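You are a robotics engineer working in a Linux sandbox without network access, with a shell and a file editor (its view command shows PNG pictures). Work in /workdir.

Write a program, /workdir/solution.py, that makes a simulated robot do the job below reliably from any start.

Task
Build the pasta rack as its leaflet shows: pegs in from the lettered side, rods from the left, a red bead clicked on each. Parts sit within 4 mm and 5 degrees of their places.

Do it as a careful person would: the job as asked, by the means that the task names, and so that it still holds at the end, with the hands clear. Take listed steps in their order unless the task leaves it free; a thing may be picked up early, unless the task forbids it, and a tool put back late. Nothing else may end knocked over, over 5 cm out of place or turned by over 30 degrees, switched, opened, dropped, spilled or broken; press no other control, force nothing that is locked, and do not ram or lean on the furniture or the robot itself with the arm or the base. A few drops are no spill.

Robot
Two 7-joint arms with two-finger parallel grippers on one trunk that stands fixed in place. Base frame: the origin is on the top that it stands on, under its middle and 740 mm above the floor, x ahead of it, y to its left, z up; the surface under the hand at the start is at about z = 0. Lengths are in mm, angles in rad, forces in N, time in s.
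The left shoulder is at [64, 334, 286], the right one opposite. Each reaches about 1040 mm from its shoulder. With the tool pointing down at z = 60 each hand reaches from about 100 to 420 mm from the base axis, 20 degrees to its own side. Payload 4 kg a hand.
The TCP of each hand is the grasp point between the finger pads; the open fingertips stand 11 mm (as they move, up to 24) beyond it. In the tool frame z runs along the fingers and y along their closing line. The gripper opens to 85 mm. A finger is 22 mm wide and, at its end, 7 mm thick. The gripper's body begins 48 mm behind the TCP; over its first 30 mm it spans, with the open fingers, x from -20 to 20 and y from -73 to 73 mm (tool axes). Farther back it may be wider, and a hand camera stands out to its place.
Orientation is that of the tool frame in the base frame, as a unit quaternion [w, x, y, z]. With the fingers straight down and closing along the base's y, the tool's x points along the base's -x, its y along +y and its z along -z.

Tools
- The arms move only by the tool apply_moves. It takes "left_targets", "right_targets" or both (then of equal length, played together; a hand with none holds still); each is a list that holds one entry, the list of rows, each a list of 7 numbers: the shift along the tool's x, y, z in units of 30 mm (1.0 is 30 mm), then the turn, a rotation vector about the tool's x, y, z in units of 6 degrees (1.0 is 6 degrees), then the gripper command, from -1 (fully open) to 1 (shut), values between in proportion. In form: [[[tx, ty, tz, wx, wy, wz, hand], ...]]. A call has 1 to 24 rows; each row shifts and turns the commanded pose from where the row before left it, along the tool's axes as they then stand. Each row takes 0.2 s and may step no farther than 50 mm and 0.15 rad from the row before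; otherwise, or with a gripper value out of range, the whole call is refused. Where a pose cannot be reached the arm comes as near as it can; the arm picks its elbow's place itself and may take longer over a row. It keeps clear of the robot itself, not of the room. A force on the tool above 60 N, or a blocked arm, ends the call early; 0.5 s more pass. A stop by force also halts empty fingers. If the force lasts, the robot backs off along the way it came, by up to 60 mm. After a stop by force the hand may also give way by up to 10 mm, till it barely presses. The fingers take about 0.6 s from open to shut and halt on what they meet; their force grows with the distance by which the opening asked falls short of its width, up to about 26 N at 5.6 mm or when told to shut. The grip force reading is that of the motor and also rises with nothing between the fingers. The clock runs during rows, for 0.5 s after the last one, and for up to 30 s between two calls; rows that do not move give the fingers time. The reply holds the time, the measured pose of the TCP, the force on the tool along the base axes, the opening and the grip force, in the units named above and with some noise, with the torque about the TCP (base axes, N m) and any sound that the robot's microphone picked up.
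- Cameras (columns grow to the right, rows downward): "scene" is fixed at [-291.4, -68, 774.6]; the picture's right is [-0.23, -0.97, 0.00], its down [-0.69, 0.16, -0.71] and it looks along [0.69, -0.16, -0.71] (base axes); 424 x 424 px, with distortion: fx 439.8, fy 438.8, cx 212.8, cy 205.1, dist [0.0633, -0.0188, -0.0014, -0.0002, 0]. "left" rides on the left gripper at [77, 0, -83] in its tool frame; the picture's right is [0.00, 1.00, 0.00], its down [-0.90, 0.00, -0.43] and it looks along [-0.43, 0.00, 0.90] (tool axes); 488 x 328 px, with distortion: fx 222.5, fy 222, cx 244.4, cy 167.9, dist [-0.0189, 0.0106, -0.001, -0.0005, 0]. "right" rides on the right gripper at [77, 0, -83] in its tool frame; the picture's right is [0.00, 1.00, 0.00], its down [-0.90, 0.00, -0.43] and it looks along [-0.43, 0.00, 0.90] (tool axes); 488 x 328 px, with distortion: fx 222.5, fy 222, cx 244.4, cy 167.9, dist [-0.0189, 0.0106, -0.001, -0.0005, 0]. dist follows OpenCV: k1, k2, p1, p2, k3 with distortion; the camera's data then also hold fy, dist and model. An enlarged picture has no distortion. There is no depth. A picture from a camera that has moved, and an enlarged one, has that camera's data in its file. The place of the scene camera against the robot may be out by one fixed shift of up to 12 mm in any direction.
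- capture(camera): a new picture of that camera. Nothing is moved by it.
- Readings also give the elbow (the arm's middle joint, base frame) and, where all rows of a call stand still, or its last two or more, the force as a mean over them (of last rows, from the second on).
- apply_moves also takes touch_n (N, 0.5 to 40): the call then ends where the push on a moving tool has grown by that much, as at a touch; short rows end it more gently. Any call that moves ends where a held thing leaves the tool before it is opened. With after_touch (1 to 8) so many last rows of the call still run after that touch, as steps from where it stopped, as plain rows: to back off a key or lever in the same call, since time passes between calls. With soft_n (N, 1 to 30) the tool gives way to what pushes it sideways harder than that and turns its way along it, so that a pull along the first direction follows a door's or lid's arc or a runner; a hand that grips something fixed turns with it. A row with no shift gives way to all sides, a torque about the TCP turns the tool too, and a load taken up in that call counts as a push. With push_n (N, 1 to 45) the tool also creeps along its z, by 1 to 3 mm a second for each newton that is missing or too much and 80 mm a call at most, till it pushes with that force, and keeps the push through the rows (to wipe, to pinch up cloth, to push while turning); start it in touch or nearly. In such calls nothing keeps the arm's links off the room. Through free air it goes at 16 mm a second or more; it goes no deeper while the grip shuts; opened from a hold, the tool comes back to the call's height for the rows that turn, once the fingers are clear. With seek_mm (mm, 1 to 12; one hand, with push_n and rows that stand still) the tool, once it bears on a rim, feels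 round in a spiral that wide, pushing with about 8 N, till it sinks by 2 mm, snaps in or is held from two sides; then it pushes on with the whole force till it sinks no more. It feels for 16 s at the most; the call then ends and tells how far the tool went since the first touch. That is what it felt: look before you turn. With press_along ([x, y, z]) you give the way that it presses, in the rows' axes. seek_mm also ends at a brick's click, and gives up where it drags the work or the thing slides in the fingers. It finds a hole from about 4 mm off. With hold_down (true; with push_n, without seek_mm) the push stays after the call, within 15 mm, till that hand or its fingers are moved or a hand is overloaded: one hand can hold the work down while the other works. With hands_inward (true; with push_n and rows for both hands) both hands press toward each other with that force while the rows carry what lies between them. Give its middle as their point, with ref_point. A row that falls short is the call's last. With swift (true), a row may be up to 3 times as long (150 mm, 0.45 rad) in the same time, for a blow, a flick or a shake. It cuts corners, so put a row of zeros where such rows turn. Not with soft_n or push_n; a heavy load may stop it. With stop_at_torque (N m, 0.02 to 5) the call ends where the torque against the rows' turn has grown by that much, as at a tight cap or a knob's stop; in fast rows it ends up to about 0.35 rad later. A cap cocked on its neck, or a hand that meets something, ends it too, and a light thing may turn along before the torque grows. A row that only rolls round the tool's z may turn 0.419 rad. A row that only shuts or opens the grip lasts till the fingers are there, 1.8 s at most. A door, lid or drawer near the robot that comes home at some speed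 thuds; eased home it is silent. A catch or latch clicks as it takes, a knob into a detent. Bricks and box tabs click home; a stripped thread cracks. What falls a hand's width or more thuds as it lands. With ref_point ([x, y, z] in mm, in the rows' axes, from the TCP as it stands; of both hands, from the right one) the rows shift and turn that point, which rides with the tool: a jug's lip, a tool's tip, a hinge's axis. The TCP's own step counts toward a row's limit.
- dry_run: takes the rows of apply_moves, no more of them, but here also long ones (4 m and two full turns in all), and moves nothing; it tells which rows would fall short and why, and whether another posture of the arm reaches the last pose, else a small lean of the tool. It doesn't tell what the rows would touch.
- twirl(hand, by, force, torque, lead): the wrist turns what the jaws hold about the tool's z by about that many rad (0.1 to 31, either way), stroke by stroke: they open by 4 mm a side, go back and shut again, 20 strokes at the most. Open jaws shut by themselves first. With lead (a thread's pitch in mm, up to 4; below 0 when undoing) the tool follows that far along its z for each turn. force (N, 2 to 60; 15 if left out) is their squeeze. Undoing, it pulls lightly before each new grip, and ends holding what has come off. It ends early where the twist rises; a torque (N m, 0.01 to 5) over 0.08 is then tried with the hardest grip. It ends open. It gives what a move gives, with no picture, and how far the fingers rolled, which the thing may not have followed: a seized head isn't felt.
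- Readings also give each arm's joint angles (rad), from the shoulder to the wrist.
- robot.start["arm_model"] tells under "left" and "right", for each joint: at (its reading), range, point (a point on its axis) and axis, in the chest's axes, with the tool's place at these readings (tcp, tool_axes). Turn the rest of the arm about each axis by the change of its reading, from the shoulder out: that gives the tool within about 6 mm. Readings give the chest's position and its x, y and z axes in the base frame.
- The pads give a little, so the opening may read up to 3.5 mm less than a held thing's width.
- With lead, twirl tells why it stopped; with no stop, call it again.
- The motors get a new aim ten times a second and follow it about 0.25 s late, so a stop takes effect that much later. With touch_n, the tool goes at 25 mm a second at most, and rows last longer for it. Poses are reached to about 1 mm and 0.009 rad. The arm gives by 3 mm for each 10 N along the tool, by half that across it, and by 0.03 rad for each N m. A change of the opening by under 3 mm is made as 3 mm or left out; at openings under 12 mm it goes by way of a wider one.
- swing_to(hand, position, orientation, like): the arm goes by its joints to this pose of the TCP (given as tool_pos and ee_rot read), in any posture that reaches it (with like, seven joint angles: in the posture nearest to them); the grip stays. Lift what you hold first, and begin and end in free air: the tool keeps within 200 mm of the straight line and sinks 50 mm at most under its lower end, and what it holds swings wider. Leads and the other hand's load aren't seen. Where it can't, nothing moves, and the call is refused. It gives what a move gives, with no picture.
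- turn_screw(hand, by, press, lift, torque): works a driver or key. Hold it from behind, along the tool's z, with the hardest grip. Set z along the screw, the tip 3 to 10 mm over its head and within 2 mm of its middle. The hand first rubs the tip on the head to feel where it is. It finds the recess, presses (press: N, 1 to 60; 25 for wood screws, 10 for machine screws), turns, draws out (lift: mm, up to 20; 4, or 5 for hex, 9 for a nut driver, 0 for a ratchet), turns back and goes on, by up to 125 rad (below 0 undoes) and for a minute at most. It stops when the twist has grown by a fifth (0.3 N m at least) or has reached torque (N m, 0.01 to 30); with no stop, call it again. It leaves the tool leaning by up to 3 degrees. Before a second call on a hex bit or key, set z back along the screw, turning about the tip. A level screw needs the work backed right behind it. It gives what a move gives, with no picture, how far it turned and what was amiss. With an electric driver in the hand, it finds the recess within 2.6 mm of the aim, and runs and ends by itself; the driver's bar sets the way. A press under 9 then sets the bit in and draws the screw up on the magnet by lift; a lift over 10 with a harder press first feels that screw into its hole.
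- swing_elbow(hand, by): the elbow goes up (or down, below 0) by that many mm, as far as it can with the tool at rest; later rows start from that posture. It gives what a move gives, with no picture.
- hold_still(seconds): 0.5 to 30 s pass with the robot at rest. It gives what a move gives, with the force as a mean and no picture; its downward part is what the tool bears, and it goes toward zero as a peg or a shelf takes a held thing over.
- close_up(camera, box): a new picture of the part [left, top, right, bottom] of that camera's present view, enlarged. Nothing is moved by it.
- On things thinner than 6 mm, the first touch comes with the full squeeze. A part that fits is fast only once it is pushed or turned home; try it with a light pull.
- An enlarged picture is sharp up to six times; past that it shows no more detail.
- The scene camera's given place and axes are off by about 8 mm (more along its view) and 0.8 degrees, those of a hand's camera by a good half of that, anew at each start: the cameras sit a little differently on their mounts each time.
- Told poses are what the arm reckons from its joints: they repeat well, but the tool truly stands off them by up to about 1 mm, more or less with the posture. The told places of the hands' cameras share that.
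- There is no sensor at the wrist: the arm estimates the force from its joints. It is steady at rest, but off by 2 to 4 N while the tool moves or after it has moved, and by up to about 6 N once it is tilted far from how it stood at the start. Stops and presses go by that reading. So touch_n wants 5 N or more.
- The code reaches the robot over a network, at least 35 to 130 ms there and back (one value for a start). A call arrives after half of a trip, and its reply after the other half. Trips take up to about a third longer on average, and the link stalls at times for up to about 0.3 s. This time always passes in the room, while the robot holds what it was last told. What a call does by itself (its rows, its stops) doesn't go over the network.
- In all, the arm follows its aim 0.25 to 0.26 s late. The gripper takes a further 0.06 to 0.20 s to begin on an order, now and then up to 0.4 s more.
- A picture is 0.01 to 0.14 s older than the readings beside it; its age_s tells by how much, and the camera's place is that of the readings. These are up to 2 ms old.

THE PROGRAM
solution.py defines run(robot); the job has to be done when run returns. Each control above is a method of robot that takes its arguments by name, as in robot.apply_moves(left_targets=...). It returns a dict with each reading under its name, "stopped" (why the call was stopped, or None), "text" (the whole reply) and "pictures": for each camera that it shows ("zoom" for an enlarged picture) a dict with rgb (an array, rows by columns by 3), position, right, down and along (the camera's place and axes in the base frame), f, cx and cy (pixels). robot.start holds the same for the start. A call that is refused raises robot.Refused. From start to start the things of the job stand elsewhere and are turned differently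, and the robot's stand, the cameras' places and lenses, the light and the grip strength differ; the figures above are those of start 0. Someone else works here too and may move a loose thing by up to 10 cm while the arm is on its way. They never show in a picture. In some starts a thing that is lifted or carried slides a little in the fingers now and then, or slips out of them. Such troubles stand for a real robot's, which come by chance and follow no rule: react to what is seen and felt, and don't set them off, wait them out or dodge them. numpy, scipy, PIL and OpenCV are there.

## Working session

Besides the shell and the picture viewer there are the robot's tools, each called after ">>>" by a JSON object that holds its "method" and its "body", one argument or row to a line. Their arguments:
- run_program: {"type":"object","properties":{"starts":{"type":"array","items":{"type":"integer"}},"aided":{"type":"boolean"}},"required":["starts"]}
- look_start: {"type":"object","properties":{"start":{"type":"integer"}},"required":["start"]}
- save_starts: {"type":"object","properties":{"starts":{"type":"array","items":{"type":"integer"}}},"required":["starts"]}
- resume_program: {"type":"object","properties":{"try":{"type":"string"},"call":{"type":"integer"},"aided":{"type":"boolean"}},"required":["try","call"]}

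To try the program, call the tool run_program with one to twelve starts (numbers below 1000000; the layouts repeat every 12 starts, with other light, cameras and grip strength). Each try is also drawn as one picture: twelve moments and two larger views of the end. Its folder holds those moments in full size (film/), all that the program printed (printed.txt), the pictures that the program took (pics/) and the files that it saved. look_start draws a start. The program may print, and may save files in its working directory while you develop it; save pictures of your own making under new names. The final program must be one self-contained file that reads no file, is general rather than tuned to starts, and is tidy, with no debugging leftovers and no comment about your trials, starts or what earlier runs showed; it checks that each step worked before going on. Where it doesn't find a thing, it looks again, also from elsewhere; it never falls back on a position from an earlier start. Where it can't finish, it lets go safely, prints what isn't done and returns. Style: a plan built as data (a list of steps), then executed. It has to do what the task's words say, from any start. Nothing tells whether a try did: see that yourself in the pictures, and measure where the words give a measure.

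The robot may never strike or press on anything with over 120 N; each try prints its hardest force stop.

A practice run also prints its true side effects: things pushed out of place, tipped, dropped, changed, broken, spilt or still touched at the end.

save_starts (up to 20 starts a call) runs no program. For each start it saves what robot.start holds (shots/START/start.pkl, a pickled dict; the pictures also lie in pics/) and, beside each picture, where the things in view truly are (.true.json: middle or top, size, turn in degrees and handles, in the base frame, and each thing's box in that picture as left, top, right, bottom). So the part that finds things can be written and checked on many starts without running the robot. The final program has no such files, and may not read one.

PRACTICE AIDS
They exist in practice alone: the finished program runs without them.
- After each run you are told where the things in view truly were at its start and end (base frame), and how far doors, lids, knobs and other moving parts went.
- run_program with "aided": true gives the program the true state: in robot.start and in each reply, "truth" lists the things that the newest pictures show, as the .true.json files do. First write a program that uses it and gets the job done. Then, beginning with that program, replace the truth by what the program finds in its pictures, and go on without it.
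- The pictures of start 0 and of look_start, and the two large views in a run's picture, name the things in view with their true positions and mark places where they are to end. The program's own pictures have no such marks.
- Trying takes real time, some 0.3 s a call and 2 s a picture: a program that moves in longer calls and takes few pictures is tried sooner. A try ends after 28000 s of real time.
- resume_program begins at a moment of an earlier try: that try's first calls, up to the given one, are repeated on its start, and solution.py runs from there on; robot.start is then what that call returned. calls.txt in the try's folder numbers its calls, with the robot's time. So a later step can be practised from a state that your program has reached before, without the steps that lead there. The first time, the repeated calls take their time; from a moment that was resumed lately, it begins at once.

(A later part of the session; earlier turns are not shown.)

```bash
cd /workdir; cat dev/lib.py dev/proto.py dev/notes.py dev/x8.py dev/x14.py dev/build.sh dev/p.sh dev/mont.py dev/layouts.py; ls runs runs/030_start10 runs/030_start10/pics | tail -80
```

```text
import glob,pickle,sys,time,json
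for _f in sorted(glob.glob('/workdir/src/*.py')): exec(compile(open(_f).read(),_f,'exec'))
np.set_printoptions(precision=2, suppress=True, linewidth=170)
def draw(sights,sc=2,gamma=1):
    v=sights[0].view
    im=cv2.resize((255*(v.rgb/255.)**gamma).astype(np.uint8),None,fx=sc,fy=sc,interpolation=cv2.INTER_CUBIC)
    for s in sights:
        p,_,_=s.outline()
        for u in v.pixels(carry(s.place(),p)): cv2.circle(im,tuple(int(a) for a in ((u+.5)*sc-.5)*16),16,(0,255,0),-1,cv2.LINE_AA,4)
        if hasattr(s,'target'):
            for u,e in zip(s.target,s.errors()):
                if abs(e)>1: cv2.circle(im,tuple(int(a) for a in ((u+.5)*sc-.5)*16),16,(255,0,255),-1,cv2.LINE_AA,4)
    return im
def mont(ims,cols,out='/tmp/m.png'):
    h=max(i.shape[0] for i in ims);w=max(i.shape[1] for i in ims)
    m=np.zeros((h*(-(-len(ims)//cols)),w*cols,3),np.uint8)
    for k,i in enumerate(ims): m[k//cols*h:k//cols*h+i.shape[0],k%cols*w:k%cols*w+i.shape[1]]=i if i.ndim==3 else i[...,None]
    cv2.imwrite(out,m[...,::-1])
def dimfit(sights,looses,make,dims,names,reaches=(2,1,1,.7,.7),sig=3):
    """joint fit of poses and dimensions (dev only)"""
    dims=np.array(dims,float)
    for reach in reaches:
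        for s in sights: s.shape=make(dims)[s.key]
        fit(sights,looses,(reach,))
        for s in sights: s.match(reach)
        free=[(l,k) for l in looses for k in range(6) if l.leeway[k]>0]
        err=lambda: np.concatenate([s.errors() for s in sights]); e=err(); J=[]
        for l,k in free:
            l.d[k]+=.01;J.append((err()-e)/.01);l.d[k]-=.01
        for k in range(len(dims)):
            d=dims.copy();d[k]+=.002;new=make(d);col=[]
            for s in sights:
                eye=inv(s.place())[:3,3]
                P=np.vstack([new[s.key].marks[:,:3],new[s.key].outline(eye)[0]])
                if not len(s.points): continue
                from scipy.spatial import cKDTree
                idx=cKDTree(P).query(s.points)[1]; old=s.points; e0=s.errors(); ok=np.linalg.norm(P[idx]-old,axis=1)<.01
                s.points=P[idx]; col.append((s.errors()-e0)/.002*ok); s.points=old
            J.append(np.concatenate(col))
        J=np.array(J).T; lee=np.r_[[l.leeway[k] for l,k in free],[sig]*len(dims)]; now=np.r_[[l.d[k] for l,k in free],np.zeros(len(dims))]
        sc=np.concatenate([np.full(len(s.points),s.scale) for s in sights]);tr=np.concatenate([s.trust for s in sights]); st=np.zeros(len(lee))
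        for sh in (1,.6,.4,.3,.25):
            w=tr/(1.5+.6*sc)**2/(1+((e+J@st)/np.maximum(sh*reach*sc,.6))**2)**2
            H=J.T@(J*w[:,None])+np.diag(lee**-2); st=-np.linalg.solve(H,J.T@(w*e)+now/lee**2)
        for (l,k),c in zip(free,st): l.d[k]+=c
        dims+=st[len(free):]
    for s in sights: s.shape=make(dims)[s.key]
    print('support',fit(sights,looses,(.7,)))
    for n,d,s in zip(names,dims,np.sqrt(np.diag(np.linalg.inv(H)))[len(free):]): print('  %s %.2f +- %.2f'%(n,d,s))
    return dims
def vload(d):
    v=View.__new__(View); v.__dict__.update(d); v.mount=Loose(d['mount'],[0]*6); v.slack=Loose(np.eye(4),(0.3,0.3,0.3,.06,.06,.06)); return v
def picload(path):
    p=json.load(open(path+'.json')); p['rgb']=cv2.imread(path+'.png')[...,::-1].copy(); return p
class Shot:
    Refused=Exception
    def __init__(s,n): s.start=pickle.load(open('/workdir/shots/%d/start.pkl'%n,'rb'))

import pickle,time
np.set_printoptions(precision=2, suppress=True, linewidth=170)
def lying(kind,x,y,yaw):
    # truth convention: z axis of the part lies along (sin yaw, -cos yaw)
    d=np.array([np.sin(np.radians(yaw)),-np.cos(np.radians(yaw)),0])
    mid,z={'post':(115,9),'peg':((PEG_SHANK-PEG_HEAD)/2,8),'rod':((ROD_SHAFT-ROD_HEAD)/2,18.5)}[kind]
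    return Thing(kind,facing(np.array([x,y,z])-d*mid,d,Z))
def start10(rig):
    t=[Thing('foot',on_table(283.5,57.5,-93.8)),lying('post',521,-237,92+90*0),lying('post',460,-289,92),Thing('bar',on_table(393,-183,2)),Thing('bar',on_table(334,-255,-6)),
       lying('peg',249,-380,85),lying('peg',324,-465,108)]+[lying('rod',x,392.4,0) for x in (257,303,349,395,441)]+[Thing('bead',on_table(x,y,0)) for x,y in [(257,-128),(88,-181),(146,-208),(142,-350),(133,-302)]]
    for p in t[1:3]:
        m=p.middle; p.T=moved(turn(Z,-90)@moved(p.T,-m),m)
    t.append(Thing('leaflet',on_table(615,80,0),Shape().bulk((0,0,133),(200,470,266))))
    t.append(Thing('rest',on_table(349,401,0),Shape().bulk((0,80,7),(220,14,14)).bulk((0,-80,7),(220,14,14)).bulk((0,0,4),(20,160,8))))
    rig.things=t; rig.walls=[(X,740),(-Y,720)]; rig.edges=[(-X,55),(Y,750)]
    rig.mounts['left'].pivot=twist(np.array([1.64,0.88,15.63,0.17,-0.35,-0.16]))
    rig.mounts['right'].pivot=twist(np.array([3.98,-0.74,-2.97,-0.36,0.15,-0.23]))
    return t
def watch(rig,hand,target,along,dist,downs=None):
    ways=[]
    sp=rig.space(hand,load=rig.load[hand],partner=rig.body(other(hand)))
    for d in downs or [X,-X,Y,-Y]:
        if np.linalg.norm(np.cross(unit(d),unit(along)))<.3: continue
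        w=rig.way(hand,[rig.viewpoint(hand,np.array(target,float),along,dist,np.array(d,float))],sp)
        if w: ways.append(w)
    if not ways: print('no view',target,along); return False
    rig.travel(min(ways,key=lambda w:w.cost)); rig.call('hold_still',seconds=.5); return True
def vdump(v):
    d=dict(v.__dict__); d['mount']=v.mount.T; d.pop('slack'); return d

def packed(r):
    r=dict(r)
    if r.get('pictures'): r['pictures']={k:dict(p,rgb=cv2.imencode('.png',np.asarray(p['rgb']),[cv2.IMWRITE_PNG_COMPRESSION,1])[1].tobytes()) for k,p in r['pictures'].items()}
    return r
def unpacked(r):
    if isinstance(r,dict) and r.get('pictures'): r['pictures']={k:dict(p,rgb=cv2.imdecode(np.frombuffer(p['rgb'],np.uint8),1)) for k,p in r['pictures'].items()}
    return r
class Counted:
    def __init__(s,robot,n=0):
        s.r=robot; s.n=n; s.start=robot.start; s.Refused=robot.Refused; s.f=None
        if False: s.f=open('tape.pkl','wb'); pickle.dump(packed(robot.start),s.f)
    def __getattr__(s,name):
        f=getattr(s.r,name)
        def g(**k):
            s.n+=1
            try: r=f(**k)
            except s.Refused as e:
                if s.f: pickle.dump((name,k,str(e)),s.f); s.f.flush()
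                raise
            if s.f: pickle.dump((name,k,packed(r)),s.f); s.f.flush()
            return r
        return g
class Tape:
    offline=True
    class Refused(Exception): pass
    def __init__(s,run):
        import glob
        s.f=open(glob.glob('/workdir/runs/%s*/tape.pkl'%run)[0],'rb'); s.start=unpacked(pickle.load(s.f))
    def __getattr__(s,name):
        def g(**k):
            n,kk,r=pickle.load(s.f); assert n==name,(n,name)
            if isinstance(r,str): raise s.Refused(r)
            return unpacked(r)
        return g
def say(rig,tag,hand):
    r=rig.reading
    txt=[l for l in r['text'].splitlines() if not l.startswith(('left_','right_','chest','clock','stopped')) and 'joints allow' not in l]
    print('#%d %s t=%.1f pos'%(rig.robot.n,tag,r['clock']),rig.tool(hand)[:3,3],'F',rig.force(hand),'M',r[hand+'_moment'],'open',rig.opening(hand),r[hand+'_grasp_force'],'|',r['stopped'],'|',txt)
def save(rig,tag,**more):
    st=dict(start=rig.robot.start,things=[(t.kind,t.T) for t in rig.things],aim=rig.aim,asked=rig.asked,
            load={h:l and (rig.things.index(l[0]),l[1]) for h,l in rig.load.items()},n=rig.robot.n,more=more,reading={k:v for k,v in rig.reading.items() if k!='pictures'})
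    pickle.dump(st,open('ck_%s.pkl'%tag,'wb')); print('CHECKPOINT',tag,rig.robot.n)
def begin(robot,ck=None):
    robot=Counted(robot)
    if ck:
        st=pickle.load(open(ck,'rb')); robot.start=st['start']; robot.n=st['n']
    rig=Rig(robot); t=start10(rig)
    if ck:
        for a,(k,T) in zip(t,st['things']): a.T=T
        rig.aim,rig.asked,rig.reading=st['aim'],st['asked'],st['reading']
        rig.load={h:l and (t[l[0]],l[1]) for h,l in st['load'].items()}
    return rig,t
def draw(sights,sc=2,gamma=1):
    v=sights[0].view
    im=cv2.resize((255*(v.rgb/255.)**gamma).astype(np.uint8),None,fx=sc,fy=sc,interpolation=cv2.INTER_CUBIC)
    for s in sights:
        p,_,_=s.outline()
        for u in v.pixels(carry(s.place(),p)): cv2.circle(im,tuple(int(a) for a in ((u+.5)*sc-.5)*16),16,(0,255,0),-1,cv2.LINE_AA,4)
    return im

def overlay(rig,sights,tag): cv2.imwrite('ov_%03d_%s.png'%(rig.robot.n,tag),draw(sights)[...,::-1])


RIG=[None]
def note(tag,a,b,c=None,r=None):
    rig=RIG[0]
    if isinstance(b,(Sight,list)):
        if rig: overlay(rig,b if isinstance(b,list) else [b],tag+'_'+a)
        print('#%d %s %s sup %.2f %.2f n %d'%(rig.robot.n if rig else 0,tag,a,*r),c.d,c.doubt,'WIDE'*int(c.leeway.max()>9))
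    elif c is not None: print('#%d'%a.robot.n,tag,b,a.joints(b),'->',c,a.tool(b)[:3,3],a.arms[b].tool(c[None])[0,:3,3])
    else: say(a,tag,b)
def save(rig,tag,W=None,**more):
    st=dict(start=rig.robot.start,things=[(t.kind,t.T) for t in rig.things],aim=rig.aim,asked=rig.asked,pinch=W and W.pinch,
            load={h:l and (rig.things.index(l[0]),l[1]) for h,l in rig.load.items()},n=rig.robot.n,more=more,reading={k:v for k,v in rig.reading.items() if k!='pictures'})
    pickle.dump(st,open('ck_%s.pkl'%tag,'wb')); print('CHECKPOINT',tag,rig.robot.n)
def begin2(robot,ck=None):
    rig,t=begin(robot,ck); RIG[0]=rig; W=Worker(rig); more={}
    if ck:
        st=pickle.load(open(ck,'rb')); W.pinch=st.get('pinch') or {}; more=st['more']
    return rig,t,W,more
def fetch(W,step,thing,rack,hands=HANDS):
    rig=W.rig; foot=rack[0]; P=W.planner
    d=P.direct(step,foot.T,thing,rack,hands)
    if not d:
        pick,T,grasp,spot=P.staging(step,foot.T,thing,rack,[site(foot.T)],hands); print('staging',pick.hand,grasp.tilt,untwist(spot))
        W.take(thing,pick,T,grasp); W.put(pick.hand,spot,grasp)
        d=P.direct(step,foot.T,thing,rack,hands)
    _,pick,T,grasp,seat=d; print('direct',step.name,pick.hand,grasp.tilt,grasp.G[:3,3],untwist(inv(foot.T@step.seat)@seat))
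    W.take(thing,pick,T,grasp)
    return pick.hand,grasp,inv(foot.T)@seat
def approach(W,step,hand,grasp,rel,rack):
    rig=W.rig; g=grasp._replace(G=inv(rig.load[hand][1]))
    way=W.planner.fit_way(step,hand,g,rack[0].T@rel,rig.things,rack,rig.fixed(hand)); rig.travel(way)
def fetch(F,step,thing,hands=HANDS,n=0):
    W=F.worker; rig=W.rig; rack=list(F.rack.values()); foot=rack[0]; P=W.planner
    d=P.direct(step,F.seat(step),thing,rack,hands)
    if not d:
        pick,T,grasp,spot=P.staging(step,F.seat(step),thing,rack,[site(foot.T)],hands); print('staging',pick.hand,grasp.tilt,untwist(spot))
        W.take(thing,pick,T,grasp); W.put(pick.hand,spot,grasp)
        d=P.direct(step,F.seat(step),thing,rack,hands)
    _,pick,T,grasp=d; print('direct',step.name,pick.hand,grasp.tilt,grasp.G[:3,3],grasp.G[:3,2],grasp.G[:3,0])
    try: W.take(thing,pick,T,grasp)
    except Trouble as e:
        print('TROUBLE',e); assert n<2; rig.load[pick.hand]=None; rig.grip(pick.hand,60); rig.slide(pick.hand,moved(rig.aim[pick.hand],40*Z)); return fetch(F,step,thing,hands,n+1)
    return pick.hand,grasp
def letgo(F,step,hand,grasp):
    W=F.worker; rig=W.rig; thing=rig.load[hand][0]
    print('at seat',untwist(inv(F.seat(step))@rig.look(hand).tool@rig.load[hand][1]))
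    W.release(hand,grasp.width+GAPE/2,-45*rig.aim[hand][:3,2]); F.rack[step.name]=thing
    W.measure(rig.look(hand,carry(thing.T,corners(thing.shape))),thing,(1.5,1.5,1.5,1,1,1)); print('in foot',untwist(inv(F.rack['foot'].T@step.seat)@thing.T))
def peek(F,hand):
    rig=F.rig; sp=rig.space(hand,load=rig.load[hand])
    ws=[rig.way(hand,[facing((x,y,z),-Z,d)],sp) for x in (350,450) for y in (-100,0,100) for z in (420,) for d in (X,-X,Y,-Y)]
    rig.travel(min([w for w in ws if w],key=lambda w:w.cost)); rig.busy.add(hand)
    c=(rig.tool(hand)@rig.load[hand][1])[:3,3]; out=[]
    for al in [(0,.5,1),(0,-.5,1),(.5,0,1),(-.5,0,1),(.6,.6,1),(0,1,.8),(0,-1,.8),(.6,-.6,1),(-.6,.6,1),(-.6,-.6,1)]:
        try:
            if watch(rig,other(hand),c,al,170): out.append((rig.tool(hand)@rig.load[hand][1],vdump(rig.look(other(hand),c[None],30))))
        except Trouble as e: print(e)
        if len(out)==2: break
    pickle.dump(out,open('peek_%s.pkl'%rig.load[hand][0].kind,'wb')); rig.busy.clear()
def run(robot):
    rig,t,W,more=begin2(robot,'/workdir/runs/022_start10/ck_done5.pkl'); F=Fitter(W); F.rack={n:t[i] for n,i in more['rack'].items()}; S=leaflet_steps()
    t[0].T=on_table(*t[0].T[:2,3],heading(t[0].T[:3,0]))
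    for n in (2,3):
        st=S[6+2*n]; th=t[7+n]; hand,g=fetch(F,st,th)
        way=F.approach(st,hand,g); rig.busy={hand}
        F.thread(st,hand,way.trail); rig.busy=set()
        W.release(hand,g.width+GAPE,55*Z); F.rack[st.name]=th
        st=S[7+2*n]; way,g=F.regrip(st); hand=way.hand; print('feed',hand,g.tilt); rig.busy={hand}
        F.thread(st,hand,way.trail); rig.busy=set()
        print('at seat',untwist(inv(F.seat(st))@rig.sighted(hand)@rig.load[hand][1]))
        W.release(hand,g.width+GAPE,55*Z)
        save(rig,'rod%d'%n,W,rack={n:t.index(x) for n,x in F.rack.items()})
    for k,th in ((18,t[14]),(19,t[13])):
        st=S[k]; hand,g=fetch(F,st,th)
        way=F.approach(st,hand,g); rig.busy={hand}
        F.click(st,hand,way.trail); rig.busy=set()
        W.release(hand,g.width+GAPE/2,-45*rig.aim[hand][:3,2]); F.rack[st.name]=th
        rig.look(hand)
        save(rig,'bead%d'%k,W,rack={n:t.index(x) for n,x in F.rack.items()})
#!/bin/bash
# build.sh [extra files]: joins the sources into solution.py
cd /workdir; cat src/*.py "$@" > solution.py; python3 -m py_compile solution.py
#!/bin/bash
# p.sh [run] : printed text of a run, shortened
d=${1:+$(ls -d /workdir/runs/$1*)}; d=${d:-$(ls -d /workdir/runs/* | tail -1)}
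sed -e 's/the force on the tool changed by as much as was asked.*got/TOUCH/; s/stopped in row/row/; s/ (\(right\|left\) hand)//; s/  */ /g' $d/printed.txt | cut -c1-${W:-170}
import sys,numpy as np
from PIL import Image
# mont.py out cols flip scale files...
out,cols,flip,sc=sys.argv[1],int(sys.argv[2]),int(sys.argv[3]),float(sys.argv[4])
ims=[Image.open(f).convert('RGB') for f in sys.argv[5:]]
if flip: ims=[i.rotate(180) for i in ims]
ims=[i.resize((int(i.width*sc),int(i.height*sc)),Image.LANCZOS) for i in ims]
w=max(i.width for i in ims);h=max(i.height for i in ims)
m=Image.new('RGB',(w*cols,h*((len(ims)+cols-1)//cols)))
for k,i in enumerate(ims): m.paste(i,(k%cols*w,k//cols*h))
m.save(out)
import json,glob,numpy as np,cv2
def truth(s):
    seen={}
    for f in glob.glob('/workdir/shots/%d/pics/*.true.json'%s):
        d=json.load(open(f))
        for t in (d if isinstance(d,list) else d['things']): seen[(t['name'],tuple(t['centre']))]=t
    return list(seen.values())
if __name__=='__main__':
    ims=[]
    for s in range(12):
        im=np.full((330,620,3),255,np.uint8); P=lambda x,y:(int(340-y/3),int(270-x/3))
        for c,r in (((60,334),52),((60,-334),52),((0,0),55)): cv2.circle(im,P(*c),r//3,(0,0,0),1)
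        for c in ((64,334),(64,-334)): cv2.circle(im,P(*c),277//3,(200,200,200),1)
        names=[]
        for t in truth(s):
            x,y,z=t['centre'];a=np.radians(t['yaw']);n=t['name'];sz=t['size'];col=(0,120,200)
            if 'post' in n: sz=[230,30]
            elif 'peg' in n or 'rod' in n and 'rest' not in n and sz[2]>200: sz=[sz[0],sz[2]]; col=(0,150,0)
            if 'bead' in n: col=(0,0,255)
            if 'bar' in n: col=(200,0,200)
            if not any(k in n for k in ('post','peg','drying','bead','bar','foot')): col=(120,120,120); names.append((n,t['centre'],t['size'],t['yaw']))
            R=np.array([[np.cos(a),-np.sin(a)],[np.sin(a),np.cos(a)]])
            c=np.array([[1,1],[1,-1],[-1,-1],[-1,1]])*np.array(sz[:2])/2@R.T+(x,y)
            cv2.polylines(im,[np.array([P(*p) for p in c])],True,col,1)
            if 'foot' in n: cv2.circle(im,P(*(R@(0,-45)+(x,y))),3,col,-1)
            if 'peg' in n: cv2.circle(im,P(*(R@(0,-30)+(x,y))),3,col,-1)
            if 'drying' in n: cv2.circle(im,P(*(R@(0,135)+(x,y))),3,col,-1)
        print(s,names)
        cv2.putText(im,str(s),(5,20),0,.7,(0,0,0),2); cv2.rectangle(im,(0,0),(619,329),(0,0,0),1); ims.append(im)
    cv2.imwrite('/tmp/m.png',np.vstack([np.hstack(ims[k:k+3]) for k in range(0,12,3)]))
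printed.txt
solution.py

runs/030_start10/pics:
138_left.json
138_left.png
148_zoom.json
148_zoom.png
155_zoom.json
155_zoom.png
157_zoom.json
157_zoom.png
159_zoom.json
159_zoom.png
164_zoom.json
164_zoom.png
166_zoom.json
166_zoom.png
168_zoom.json
168_zoom.png
170_left.json
170_left.png
177_zoom.json
177_zoom.png
183_left.json
183_left.png
186_left.json
186_left.png
188_left.json
188_left.png
196_zoom.json
196_zoom.png
202_zoom.json
202_zoom.png
205_zoom.json
205_zoom.png
207_zoom.json
207_zoom.png
211_zoom.json
211_zoom.png
213_zoom.json
213_zoom.png
215_zoom.json
215_zoom.png
218_zoom.json
218_zoom.png
224_zoom.json
224_zoom.png
230_zoom.json
230_zoom.png
234_zoom.json
234_zoom.png
236_zoom.json
236_zoom.png
246_zoom.json
246_zoom.png
252_zoom.json
252_zoom.png
256_zoom.json
256_zoom.png
261_zoom.json
261_zoom.png
264_left.json
264_left.png
266_zoom.json
266_zoom.png
271_zoom.json
271_zoom.png
287_zoom.json
287_zoom.png
303_zoom.json
303_zoom.png
308_right.json
308_right.png
315_zoom.json
315_zoom.png
324_zoom.json
324_zoom.png
332_zoom.json
332_zoom.png
```

```bash
cd /workdir; sed -n 255,285p src/e_rig.py; sed -n 1,32p src/f_plan.py; W=170 dev/p.sh 030 | tail -75; ls runs/030_start10 | tr '\n' ' '
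```

```text
        aims = [(turn(Z, roll) @ turn(X, -14) @ turn(Y, aside) @ inv(self.lens[hand] @ self.mounts[hand].T), abs(aside) / 100)
                for roll in range(0, 360, 45) for aside in (0, -24, 24)]
        poses = np.array([pose(middle) @ T @ shift(z=-distance) for T, distance in eyes])[:, None] @ np.array([T for T, _ in aims])
        costs = np.add.outer([dislike(T[:3, 2]) + distance / min(distances) for T, distance in eyes], [cost for _, cost in aims])
        poses, stretch, ways = poses.reshape(-1, 4, 4), self.arms[hand].stretch(poses).ravel(), []
        costs = costs.ravel() + stretch + np.linalg.norm(poses[:, :3, 3] - now[:3, 3], axis=1) / 600
        costs += (3 - (poses[:, :3, :3] * now[:3, :3]).sum((1, 2))) / 5
        usable = np.nonzero((stretch < 1) & (costs < 50))[0]
        usable = usable[space.tool_clearance(poses[usable]) > 20] if len(usable) else usable
        for k in usable[np.argsort(costs[usable])]:
            way = self.in_view(hand, poses[k], None, points, fixed) and self.way(hand, [poses[k]], space)
            if way and self.in_view(hand, poses[k], way.trail[0], points, fixed):
                ways.append(way._replace(cost=way.cost + 2 * costs[k]))
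            if len(ways) == 6:
                break
        return min(ways, key=lambda way: way.cost, default=None)

    def watch(self, hand, points, distances, **options):
        """Brings the hand's camera to where it sees the points, and tells whether there is such a place."""
        way = self.vantage(hand, points, distances, **options)
        if not way:
            return False
        lines = np.linspace(points, carry(way.poses[0], self.lens[hand][:3, 3]), 8).reshape(-1, 3)
        self.travel(way, np.column_stack([lines, np.full(len(lines), 10)]))
        self.call("hold_still", seconds=0.5)
        return True


# ------------------------------------------------------------------ the plan

Step = namedtuple("Step", "name kind action seat way depth mates")
ROD_FIRST, ROD_LEAD = 122.0, 62.0


def leaflet_steps():
    """The steps in the leaflet's order.

    Each gives a part's seat in the foot's frame, its way in (in its own frame), how far that goes,
    and the parts that it goes onto. A rod is threaded halfway, and fed home with a new grip.
    """
    sides, bars = (("left", -SOCKET_X), ("right", SOCKET_X)), ("left cross bar", "right cross bar")
    bar_z = SOCKET_FLOOR + POST_LENGTH - BAR_SINK
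    rod_z, face = bar_z + BAR_HOLE_Z, SOCKET_X + BAR_SIDE
    steps = [Step(side + " post", "post", "sink", shift(x, 0, SOCKET_FLOOR), -Z, SOCKET_TOP - SOCKET_FLOOR, ("foot",)) for side, x in sides]
    steps += [Step(side + " peg", "peg", "thread", facing((x, -SOCKET_SIDE, PEG_Z), Y, Z), Z, PEG_SHANK, ("foot",)) for side, x in sides]
    steps += [Step(side + " cross bar", "bar", "sink", shift(x, 0, bar_z), -Z, BAR_SINK, (side + " post",)) for side, x in sides]
    for n, y in enumerate(BAR_HOLES, 1):
        home = facing((-face, y, rod_z), X, Z)
        steps += [Step("rod %d" % n, "rod", "thread", home @ shift(z=ROD_FIRST - ROD_SHAFT), Z, ROD_FIRST, bars[:1]),
                  Step("rod %d" % n, "rod", "feed", home, Z, ROD_SHAFT - 2 * SOCKET_X, bars[1:])]
    steps += [Step("bead %d" % n, "bead", "click", facing((ROD_SHAFT - face - BEAD_SINK, y, rod_z), X, Z), -Z, BEAD_SINK, ("rod %d" % n,))
              for n, y in enumerate(BAR_HOLES, 1)]
    return steps


# ------------------------------------------------------------------ grasps

Grasp = namedtuple("Grasp", "G width tilt cost")
#263 press -1.1 t=368.7 pos [ 279.6 -100.3 269.7] F [ -1.8 -26. -3.9] M [0.06, 0.1, 0.36] open 21.6 44.4 | None | []
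#263 other t=368.7 pos [306. 227.2 269.1] F [ 2.1 27.1 0.7] M [0.38, -0.05, -0.12] open 0.0 35.1 | None | []
#264 press -0.6 t=369.8 pos [ 279.3 -100.8 269.3] F [ -1.5 -26.7 -3.7] M [0.1, 0.24, 0.42] open 21.6 45.4 | None | []
#264 other t=369.8 pos [306.2 226.5 269.1] F [ 2.5 28.5 0.7] M [0.4, -0.04, -0.08] open 0.0 34.4 | None | []
#265 press -1.4 t=370.8 pos [ 279.3 -100. 269.2] F [ -1.6 -27.1 -2.7] M [0.14, 0.21, 0.44] open 21.6 45.1 | None | []
#265 other t=370.8 pos [305.8 225.5 269.3] F [ 2.5 28.8 0.5] M [0.4, -0.03, 0.05] open 0.0 34.9 | None | []
#266 press -1.1 t=371.8 pos [ 278.9 -100.2 269.1] F [ -1.3 -28.3 -1.1] M [0.12, 0.22, 0.48] open 21.6 44.6 | None | []
#266 other t=371.8 pos [305.8 225.2 269.2] F [ 2.4 30.8 2.5] M [0.27, 0.01, 0.05] open 0.0 34.8 | None | []
#267 press -0.6 t=372.9 pos [ 278.5 -100.7 269.1] F [ -1.1 -29. -0.9] M [0.11, 0.25, 0.5] open 21.6 44.5 | None | []
#267 other t=372.9 pos [306.2 224.4 269.2] F [ 2.5 31.6 0.5] M [0.29, 0.08, 0.05] open 0.0 34.3 | None | []
#268 press -0.1 t=373.9 pos [ 277.8 -101. 268.9] F [ -1.3 -30.2 1.2] M [0.15, 0.27, 0.48] open 21.6 44.8 | None | []
#268 other t=373.9 pos [306.7 224.1 269.1] F [ 2.8 33. 2.5] M [0.19, 0.18, -0.03] open 0.0 34.8 | None | []
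#270 eased -2.2 t=375.1 pos [279.8 -99.2 269.6] F [ -1.2 -21.6 -3.7] M [0.04, 0.34, 0.49] open 21.6 44.9 | None | []
CHECKPOINT bead18 274
direct bead 4 right 38 [ 6.27 -5.26 28.47] [-0.47 0.4 -0.79] [ 0.6 -0.51 -0.62]
#280 measure bead sup 0.94 0.93 n 77 [ 0.73 -0.73 0. 0. 0. 0. ] [0.19 0.37 0. 0. 0. 3. ] 
#283 grip t=394.9 pos [ 89.6 -174.2 29.5] F [ 1.1 -1.2 0.9] M [0.13, 0.14, -0.03] open 0.0 35.2 | None | []
TROUBLE the fingers did not get hold of the bead
direct bead 4 right 27 [ 3.76 -6.51 29.14] [-0.23 0.39 -0.89] [ 0.45 -0.77 -0.45]
#289 measure bead sup 0.00 0.01 n 76 [0. 0. 0. 0. 0. 0.] [4. 4. 0. 0. 0. 3.] 
TROUBLE the bead is not where it was
direct bead 4 right 27 [ 3.76 -6.51 29.14] [-0.23 0.39 -0.89] [ 0.45 -0.77 -0.45]
#296 measure bead sup 0.00 0.01 n 76 [0. 0. 0. 0. 0. 0.] [4. 4. 0. 0. 0. 3.] 
TROUBLE the bead is not where it was
Traceback (most recent call last):
 File "solution.py", line 1869, in fetch
 try: W.take(thing,pick,T,grasp)
 ~~~~~~^^^^^^^^^^^^^^^^^^^^
 File "solution.py", line 1449, in take
 self.close(hand, thing, grasp)
 ~~~~~~~~~~^^^^^^^^^^^^^^^^^^^^
 File "solution.py", line 1431, in close
 raise Trouble("the fingers did not get hold of the %s" % thing.kind)
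<run_path>.Trouble: the fingers did not get hold of the bead

During handling of the above exception, another exception occurred:

Traceback (most recent call last):
 File "solution.py", line 1869, in fetch
 try: W.take(thing,pick,T,grasp)
 ~~~~~~^^^^^^^^^^^^^^^^^^^^
 File "solution.py", line 1442, in take
 raise Trouble("the %s is not where it was" % thing.kind)
<run_path>.Trouble: the bead is not where it was

During handling of the above exception, another exception occurred:

Traceback (most recent call last):
 File "solution.py", line 1869, in fetch
 try: W.take(thing,pick,T,grasp)
 ~~~~~~^^^^^^^^^^^^^^^^^^^^
 File "solution.py", line 1442, in take
 raise Trouble("the %s is not where it was" % thing.kind)
<run_path>.Trouble: the bead is not where it was

During handling of the above exception, another exception occurred:

Traceback (most recent call last):
 File "solution.py", line 1903, in run
 st=S[k]; hand,g=fetch(F,st,th)
 ~~~~~^^^^^^^^^
 File "solution.py", line 1871, in fetch
 print('TROUBLE',e); assert n<2; rig.load[pick.hand]=None; rig.grip(pick.hand,60); rig.slide(pick.hand,moved(rig.aim[pick.hand],40*Z)); return fetch(F,step,thing,hands,n+
 ~~~~~^^^^^^^^^^^^^^^^^^^^^^^^
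 File "solution.py", line 1871, in fetch
 print('TROUBLE',e); assert n<2; rig.load[pick.hand]=None; rig.grip(pick.hand,60); rig.slide(pick.hand,moved(rig.aim[pick.hand],40*Z)); return fetch(F,step,thing,hands,n+
 ~~~~~^^^^^^^^^^^^^^^^^^^^^^^^
 File "solution.py", line 1871, in fetch
 print('TROUBLE',e); assert n<2; rig.load[pick.hand]=None; rig.grip(pick.hand,60); rig.slide(pick.hand,moved(rig.aim[pick.hand],40*Z)); return fetch(F,step,thing,hands,n+
 ^^^
AssertionError
calls.txt ck_bead18.pkl ck_rod2.pkl ck_rod3.pkl film film.png ov_126_measure_rod.png ov_132_held_rod.png ov_134_measure_foot.png ov_136_held_rod.png ov_136_measure_bar.png ov_140_measure_bar.png ov_142_measure_bar.png ov_144_measure_bar.png ov_146_measure_bar.png ov_152_measure_rod.png ov_157_held_rod.png ov_157_measure_bar.png ov_160_measure_bar.png ov_162_measure_bar.png ov_169_measure_rod.png ov_175_held_rod.png ov_177_measure_foot.png ov_179_held_rod.png ov_179_measure_bar.png ov_183_measure_bar.png ov_185_measure_bar.png ov_187_measure_bar.png ov_189_measure_bar.png ov_195_measure_rod.png ov_200_held_rod.png ov_200_measure_bar.png ov_204_measure_bar.png ov_206_measure_bar.png ov_215_measure_bead.png ov_221_held_bead.png ov_224_measure_foot.png ov_229_measure_bar.png ov_232_measure_bar.png ov_234_held_bead.png ov_234_measure_bar.png ov_280_measure_bead.png ov_289_measure_bead.png ov_296_measure_bead.png pics printed.txt solution.py 
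```

```bash
cd /workdir; P=runs/030_start10/pics; python3 dev/mont.py /tmp/m.png 3 0 1.2 $P/266_zoom.png $P/271_zoom.png $P/287_zoom.png $P/303_zoom.png $P/308_right.png $P/315_zoom.png $P/324_zoom.png $P/332_zoom.png
```

```text
(no output)
```

View /tmp/m.png

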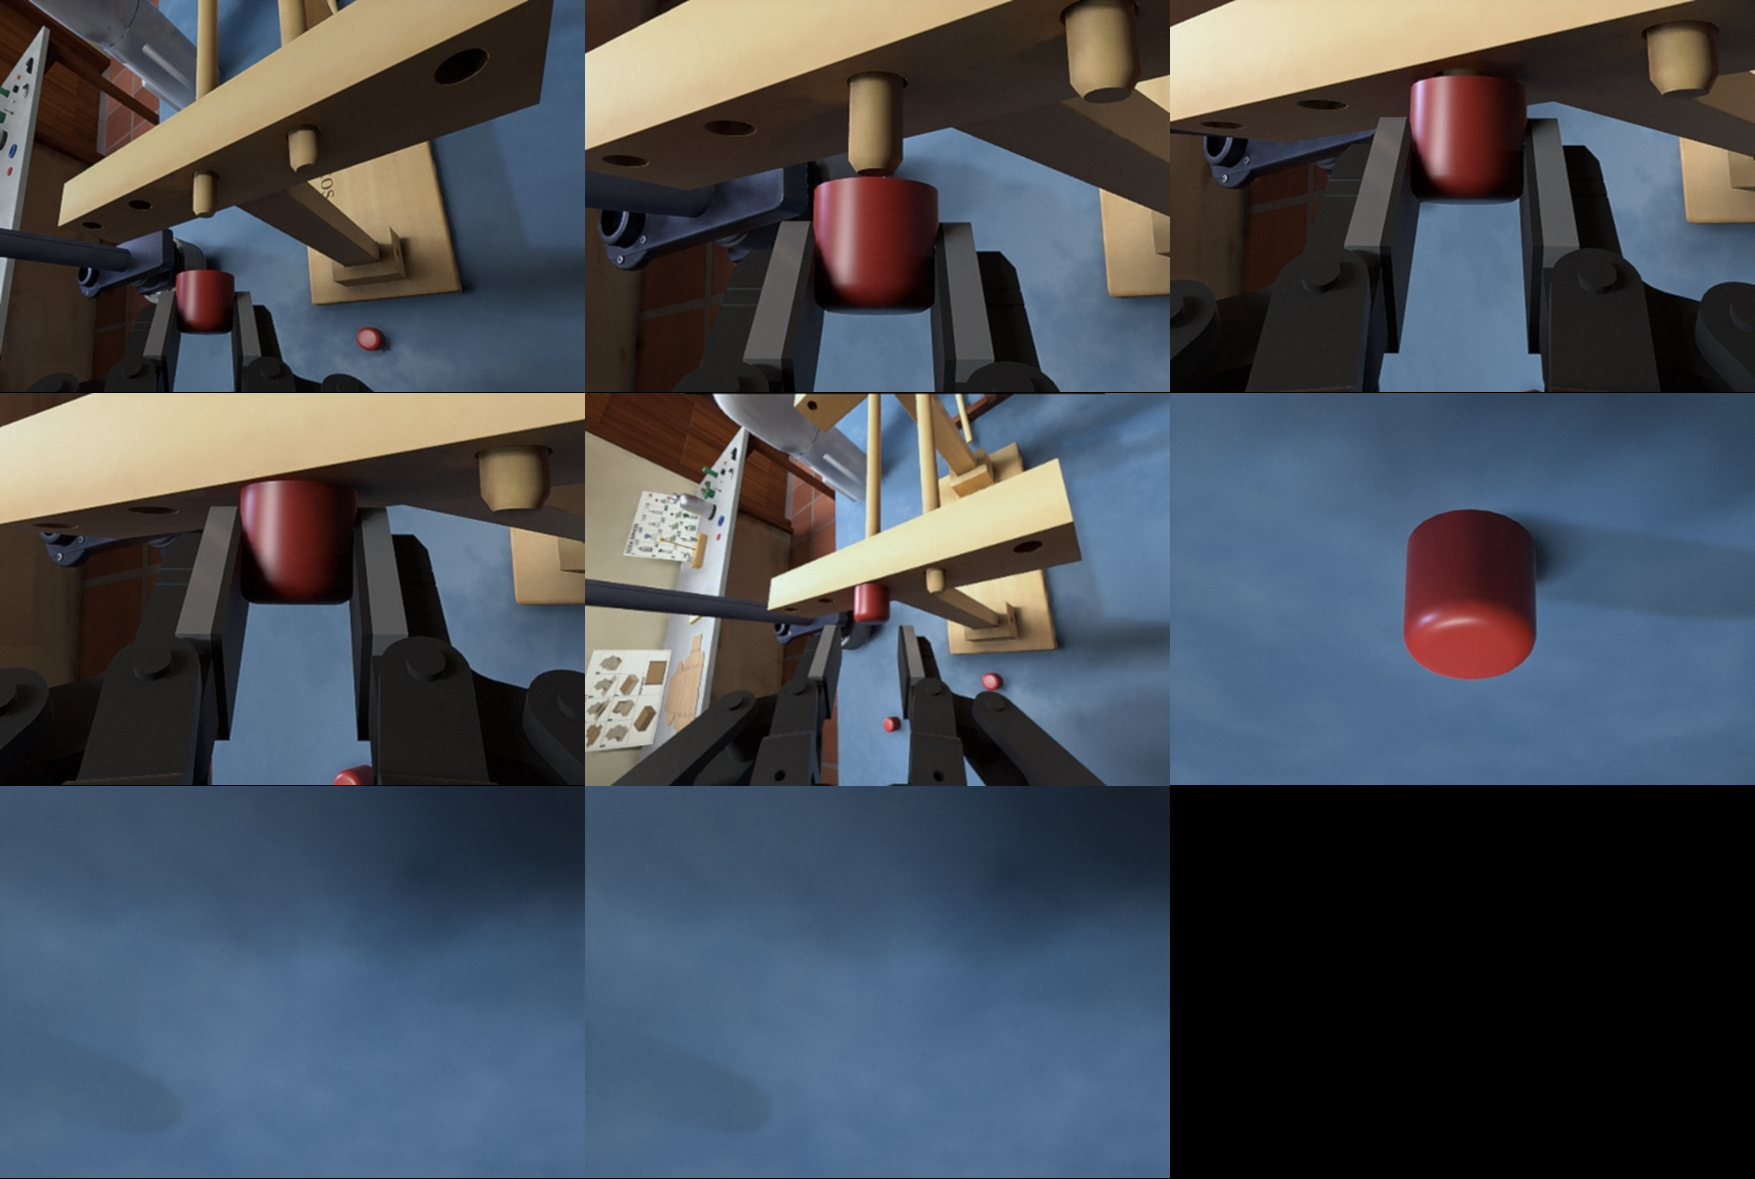

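```bash
cd /workdir; W=150 dev/p.sh 030 | sed -n '/bead 3/,/#263/p' | cut -c1-150; cat shots/10/pics/000_scene.true.json | head -c 1500; ls shots/10/pics; python3 - <<E
import pickle
s=pickle.load(open('shots/10/start.pkl','rb'))
print(s.keys()); print({k:[x for x in v] for k,v in s['pictures'].items()}); print(s['text'][:1500])
E
```

```text
direct bead 3 right 47 [ 7.07 -5.93 27.23] [-0.56 0.47 -0.68] [ 0.52 -0.44 -0.73]
#215 measure bead sup 0.98 0.98 n 80 [ 0.64 -0.87 -0. 0. 0. 0. ] [0.45 0.19 0. 0. 0. 3. ] 
#218 grip t=319.8 pos [ 154.2 -208.5 27.8] F [ 1.7 0.2 -1.5] M [0.05, 0.29, 0.0] open 21.6 45.5 | None | []
#220 lifted t=322.3 pos [ 154.5 -208.4 98.1] F [ 0.1 0.2 -1.9] M [0.02, -0.04, 0.09] open 21.6 44.7 | None | []
#221 held bead sup 0.99 0.98 n 46 [ 0.25 0.18 0.4 -0.01 0.02 0.02] [0.55 0.29 0.83 0.49 0.49 0.49] 
#224 measure foot sup 0.88 0.83 n 300 [ 0.41 -1.45 0. 0. 0. -0.19] [0.4 0.25 0. 0. 0. 0.21] 
#229 measure bar sup 0.98 0.94 n 290 [-0.44 3.66 -0.23 0.02 -0.37 -1.51] [0.22 0.39 0.22 0.26 0.33 0.25] 
#231 backed t=341.2 pos [302.8 223.2 268.9] F [-0.1 0.9 0.2] M [0.13, 0.24, 0.01] open 0.0 34.7 | None | []
#232 measure bar sup 0.97 0.88 n 280 [ 4.1 3.56 0.1 -0.02 0.52 -0.91] [0.2 0.51 0.3 0.29 0.33 0.19] 
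#234 measure bar sup 0.98 0.92 n 304 [ 0.45 0.81 -0.14 -0.18 0.33 -0.8 ] [0.23 0.17 0.29 0.23 0.3 0.19] 
#234 held bead sup 1.00 0.99 n 46 [ 0.29 0.06 0.81 -0.02 0.03 0.02] [0.62 0.34 0.87 0.49 0.49 0.49] 
tip [ 0.42 0.28 14.58]
#239 set 18.0 t=347.1 pos [ 275.4 -119.5 269.3] F [ 1.1 1.5 -3.8] M [0.3, 0.09, 0.03] open 21.6 44.7 | None | []
#239 other t=347.1 pos [302.8 223.4 269. ] F [-0.2 0.6 0.1] M [0.12, 0.24, 0.01] open 0.0 34.7 | None | []
#240 set 16.5 t=347.9 pos [ 275.5 -118. 269.4] F [ 0.7 1.5 -3.9] M [0.33, 0.14, -0.08] open 21.6 44.5 | None | []
#240 other t=347.9 pos [302.8 223.4 269. ] F [-0.2 0.5 0.2] M [0.12, 0.23, 0.01] open 0.0 34.8 | None | []
#241 set 15.1 t=348.8 pos [ 275.7 -116.6 269.4] F [ 0.5 2.2 -4.5] M [0.25, 0.11, -0.03] open 21.6 45.3 | None | []
#241 other t=348.8 pos [302.8 223.4 269. ] F [-0.1 0.5 0.2] M [0.14, 0.25, 0.0] open 0.0 34.7 | None | []
#242 set 13.5 t=349.6 pos [ 275.6 -115. 269.1] F [ 1.2 1.9 -3.5] M [0.17, 0.12, -0.05] open 21.6 45.0 | None | []
#242 other t=349.6 pos [302.8 223.4 269. ] F [-0.1 0.5 0.2] M [0.13, 0.25, 0.0] open 0.0 34.6 | None | []
#243 set 12.0 t=350.4 pos [ 275.9 -113.6 269.1] F [ 1. 1.6 -3.1] M [0.11, 0.1, -0.05] open 21.6 44.8 | None | []
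#243 other t=350.4 pos [302.8 223.4 269. ] F [-0.1 0.5 0.2] M [0.13, 0.25, 0.0] open 0.0 34.2 | None | []
#244 set 10.6 t=351.3 pos [ 276.1 -112.2 269.1] F [ 0.9 1.3 -3.1] M [0.17, 0.12, -0.04] open 21.6 45.1 | None | []
#244 other t=351.3 pos [302.8 223.4 269. ] F [-0.2 0.5 0.3] M [0.13, 0.24, 0.01] open 0.0 35.2 | None | []
#245 set 9.5 t=352.1 pos [ 276.3 -111.1 268.9] F [ 1.3 1.5 -3.2] M [0.13, 0.12, 0.08] open 21.6 45.2 | None | []
#245 other t=352.1 pos [302.8 223.4 269. ] F [-0.1 0.5 0.2] M [0.12, 0.24, 0.01] open 0.0 34.8 | None | []
#246 set 8.0 t=353.0 pos [ 276.6 -109.6 269. ] F [ 1.2 1.8 -3.1] M [0.14, 0.12, 0.06] open 21.6 45.0 | None | []
#246 other t=353.0 pos [302.8 223.4 269. ] F [-0.1 0.5 0.2] M [0.13, 0.24, 0.0] open 0.0 35.2 | None | []
#247 set 6.2 t=353.8 pos [ 276.9 -107.8 269.8] F [ 1.4 1.5 -3.9] M [0.31, 0.21, 0.05] open 21.6 44.9 | None | []
#247 other t=353.8 pos [302.8 223.4 269. ] F [-0.1 0.6 0.3] M [0.12, 0.25, 0.0] open 0.0 34.7 | None | []
#248 set 4.6 t=354.8 pos [ 277.2 -106.2 269.5] F [ 1.4 0.9 -3.8] M [0.33, 0.2, 0.1] open 21.6 44.5 | None | []
#248 other t=354.8 pos [302.8 223.5 269. ] F [-0.1 0.6 0.1] M [0.15, 0.25, 0.0] open 0.0 34.8 | None | []
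#249 set 4.1 t=355.6 pos [ 277.2 -105.7 269.5] F [ 1.5 -1. -3.4] M [0.27, 0.18, 0.12] open 21.6 44.6 | None | []
#249 other t=355.6 pos [302.7 224.1 269. ] F [0. 2.4 0. ] M [0.12, 0.23, 0.04] open 0.0 34.7 | None | []
#250 set 3.0 t=356.5 pos [ 276.8 -104.6 269.4] F [ 1.5 -2.6 -3.3] M [0.31, 0.15, 0.13] open 21.6 45.3 | None | []
#250 other t=356.5 pos [303.1 224.9 269.2] F [ 0.3 3.5 -0.3] M [0.19, 0.21, -0.03] open 0.0 34.2 | None | []
#251 set 2.3 t=357.3 pos [ 277.5 -103.9 269.1] F [ 1.6 -3.6 -2.8] M [0.24, 0.12, 0.22] open 21.6 44.9 | None | []
#251 other t=357.3 pos [303.3 225.6 269.2] F [ 0.2 5.1 -0.2] M [0.18, 0.18, -0.05] open 0.0 34.8 | None | []
#252 set 1.2 t=358.1 pos [ 277.7 -102.9 269.2] F [ 1.2 -5. -3.5] M [0.14, 0.09, 0.33] open 21.6 43.7 | None | []
#252 other t=358.1 pos [303.7 226.5 269.4] F [0.6 6.9 0. ] M [0.21, 0.24, -0.06] open 0.0 34.9 | None | []
#253 set 0.5 t=359.0 pos [ 277.8 -102.2 269.1] F [ 1. -6.3 -2.9] M [0.11, 0.01, 0.34] open 21.6 44.9 | None | []
#253 other t=359.0 pos [303.9 226.9 269.4] F [0.6 8.1 0. ] M [0.12, 0.23, -0.04] open 0.0 35.2 | None | []
#255 press 0.4 t=360.2 pos [ 277.6 -101.7 269. ] F [ 1. -8.8 -3. ] M [0.13, 0.08, 0.36] open 21.6 44.5 | None | []
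#255 other t=360.2 pos [304.2 227.3 269.2] F [ 1.8 10.1 0. ] M [0.2, 0.25, -0.17] open 0.0 34.9 | None | []
#256 press 0.3 t=361.2 pos [ 278.3 -101.7 269.4] F [ 0.5 -11.3 -3.9] M [0.19, 0.15, 0.39] open 21.6 44.5 | None | []
#256 other t=361.2 pos [304.2 227.2 269.2] F [ 2. 12.8 -0.2] M [0.3, 0.3, -0.17] open 0.0 34.9 | None | []
#257 press 0.3 t=362.3 pos [ 278.6 -101.7 269.1] F [ 0.2 -13. -3.8] M [0.15, 0.13, 0.36] open 21.6 44.5 | None | []
#257 other t=362.3 pos [305.1 227.1 269.2] F [ 1.6 14.6 0.1] M [0.29, 0.18, -0.12] open 0.0 35.2 | None | []
#258 press -0.3 t=363.3 pos [ 278.5 -101.1 269.9] F [ 0.1 -14.1 -3.8] M [0.25, 0.16, 0.3] open 21.6 44.7 | None | ['heard: snap']
#258 other t=363.3 pos [304.9 227. 269. ] F [ 1.2 15.4 0. ] M [0.36, 0.09, -0.05] open 0.0 34.7 | None | ['heard: snap']
#259 press 0.3 t=364.4 pos [ 278.4 -101.6 269.6] F [ -0.4 -17.1 -3.7] M [0.22, 0.14, 0.29] open 21.6 44.8 | None | []
#259 other t=364.4 pos [304.8 226.5 268.9] F [ 1.7 18.7 -0.3] M [0.31, 0.14, -0.03] open 0.0 34.9 | None | []
#260 press -0.5 t=365.4 pos [ 279.3 -100.9 270.1] F [ -0.8 -19. -4. ] M [0.16, 0.11, 0.38] open 21.6 44.5 | None | []
#260 other t=365.4 pos [305.2 227. 268.8] F [ 2.1 20.8 -0.1] M [0.29, 0.13, -0.07] open 0.0 34.8 | None | []
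#261 press -0.4 t=366.4 pos [ 279.2 -101. 269.7] F [ -1.3 -21.9 -3.9] M [0.17, 0.11, 0.32] open 21.6 45.6 | None | []
#261 other t=366.4 pos [305.7 226.8 269. ] F [ 1.8 23.4 0.1] M [0.37, 0.01, -0.05] open 0.0 34.7 | None | []
#262 press -0.8 t=367.5 pos [ 279.8 -100.6 269.7] F [ -1.4 -24.7 -4. ] M [0.23, 0.14, 0.38] open 21.6 44.4 | None | []
#262 other t=367.5 pos [305.4 227.2 269. ] F [ 2. 25.7 0.2] M [0.34, -0.02, -0.08] open 0.0 35.0 | None | []
#263 press -1.1 t=368.7 pos [ 279.6 -100.3 269.7] F [ -1.8 -26. -3.9] M [0.06, 0.1, 0.36] open 21.6 44.4 | None | []
{"time_s": 0.0, "things": [{"name": "rack foot", "centre": [283.0, 58.0, 27.0], "size": [300.0, 130.0, 54.0], "yaw": -94.0, "tilt": 0, "foot_top_z": [0.0, 54.0], "box": [117, 191, 239, 272]}, {"name": "rack post", "centre": [521.0, -237.0, 9.0], "size": [18.0, 30.0, 230.0], "yaw": 92.0, "tilt": 90, "foot_top_z": [0.0, 18.0], "box": [278, 200, 318, 221]}, {"name": "cross bar", "centre": [393.0, -183.0, 22.0], "size": [28.0, 210.0, 43.0], "yaw": 2.0, "tilt": 0, "foot_top_z": [0.0, 43.0], "box": [240, 213, 288, 239]}, {"name": "locking peg", "centre": [249.0, -380.0, 8.0], "size": [16.0, 16.0, 78.0], "yaw": -95.0, "tilt": 90, "foot_top_z": [-1.0, 17.0], "box": [322, 305, 343, 334]}, {"name": "rack post", "centre": [460.0, -289.0, 9.0], "size": [18.0, 30.0, 230.0], "yaw": 92.0, "tilt": 90, "foot_top_z": [0.0, 18.0], "box": [286, 220, 380, 266]}, {"name": "cross bar", "centre": [334.0, -255.0, 22.0], "size": [28.0, 210.0, 43.0], "yaw": -6.0, "tilt": 0, "foot_top_z": [0.0, 43.0], "box": [256, 234, 344, 297]}, {"name": "locking peg", "centre": [324.0, -465.0, 8.0], "size": [16.0, 16.0, 78.0], "yaw": -72.0, "tilt": 90, "foot_top_z": [-1.0, 17.0], "box": [382, 298, 391, 330]}, {"name": "drying rod", "centre": [257.0, 393.0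, 19.0], "size": [20.0, 20.0, 289.0], "yaw": 0.0, "tilt": 90, "foot_top_z": [7.0, 31.0], "box": [41, 168, 115, 208]}, {"name": "drying rod", "centre": [303.0, 392.0, 19.0], "size": [20.0, 20.0, 289.0], "yaw": 0.0, "tilt": 90, "foot_top_z": [7.0, 31.0], "box": [52, 16000_left.json
000_left.png
000_left.true.json
000_right.json
000_right.png
000_right.true.json
000_scene.json
000_scene.png
000_scene.true.json
dict_keys(['stopped', 'text', 'clock', 'left_tool_pos', 'left_ee_rot', 'left_wrist_force', 'left_moment', 'left_grip_width', 'left_grasp_force', 'left_joint angles', 'left_elbow', 'right_tool_pos', 'right_ee_rot', 'right_wrist_force', 'right_moment', 'right_grip_width', 'right_grasp_force', 'right_joint angles', 'right_elbow', 'chest position', 'chest axes', 'pictures', 'arm_model'])
{'scene': ['position', 'right', 'down', 'along', 'f', 'cx', 'cy', 'fy', 'dist', 'model', 'age_s', 'rgb'], 'right': ['position', 'right', 'down', 'along', 'f', 'cx', 'cy', 'fy', 'dist', 'model', 'age_s', 'rgb'], 'left': ['position', 'right', 'down', 'along', 'f', 'cx', 'cy', 'fy', 'dist', 'model', 'age_s', 'rgb']}
clock: 0.0
left_tool_pos: [458.6, 29.6, 251.1]
left_ee_rot: [0.0, 0.001, 1.0, 0.0]
left_wrist_force: [0.0, 0.0, 0.0]
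left_moment: [0.0, 0.0, 0.0]
left_grip_width: 85.2
left_grasp_force: 0.1
left_joint angles: [0.604, 0.496, -0.061, 1.384, 0.031, 1.262, 2.475]
left_elbow: [228.0, 221.2, 656.0]
right_tool_pos: [417.1, -348.4, 308.9]
right_ee_rot: [0.001, 0.001, 1.0, 0.0]
right_wrist_force: [0.0, 0.0, 0.0]
right_moment: [0.0, 0.0, 0.0]
right_grip_width: 85.2
right_grasp_force: 0.0
right_joint angles: [2.039, -0.712, 1.34, 1.74, 0.691, 1.588, 2.388]
right_elbow: [191.0, -566.9, 607.9]
chest position: [0.1, -0.1, 285.8]
chest axes: [[1.0, -0.0004, 0.0], [0.0004, 1.0, 0.0], [0.0, 0.0, 1.0]]
```

```bash
cd /workdir; python3 dev/mont.py /tmp/m.png 4 0 1.1 $(for s in 0 1 2 3 4 5 6 7 8 9 10 11; do ls shots/$s/pics/*scene.png; done); python3 dev/layouts.py > /tmp/lay.txt; cp /tmp/m.png /tmp/lay.png;  python3 dev/mont.py /tmp/m.png 4 0 1.1 $(for s in 0 1 2 3 4 5 6 7 8 9 10 11; do ls shots/$s/pics/*scene.png; done)
```

```text
(no output)
```

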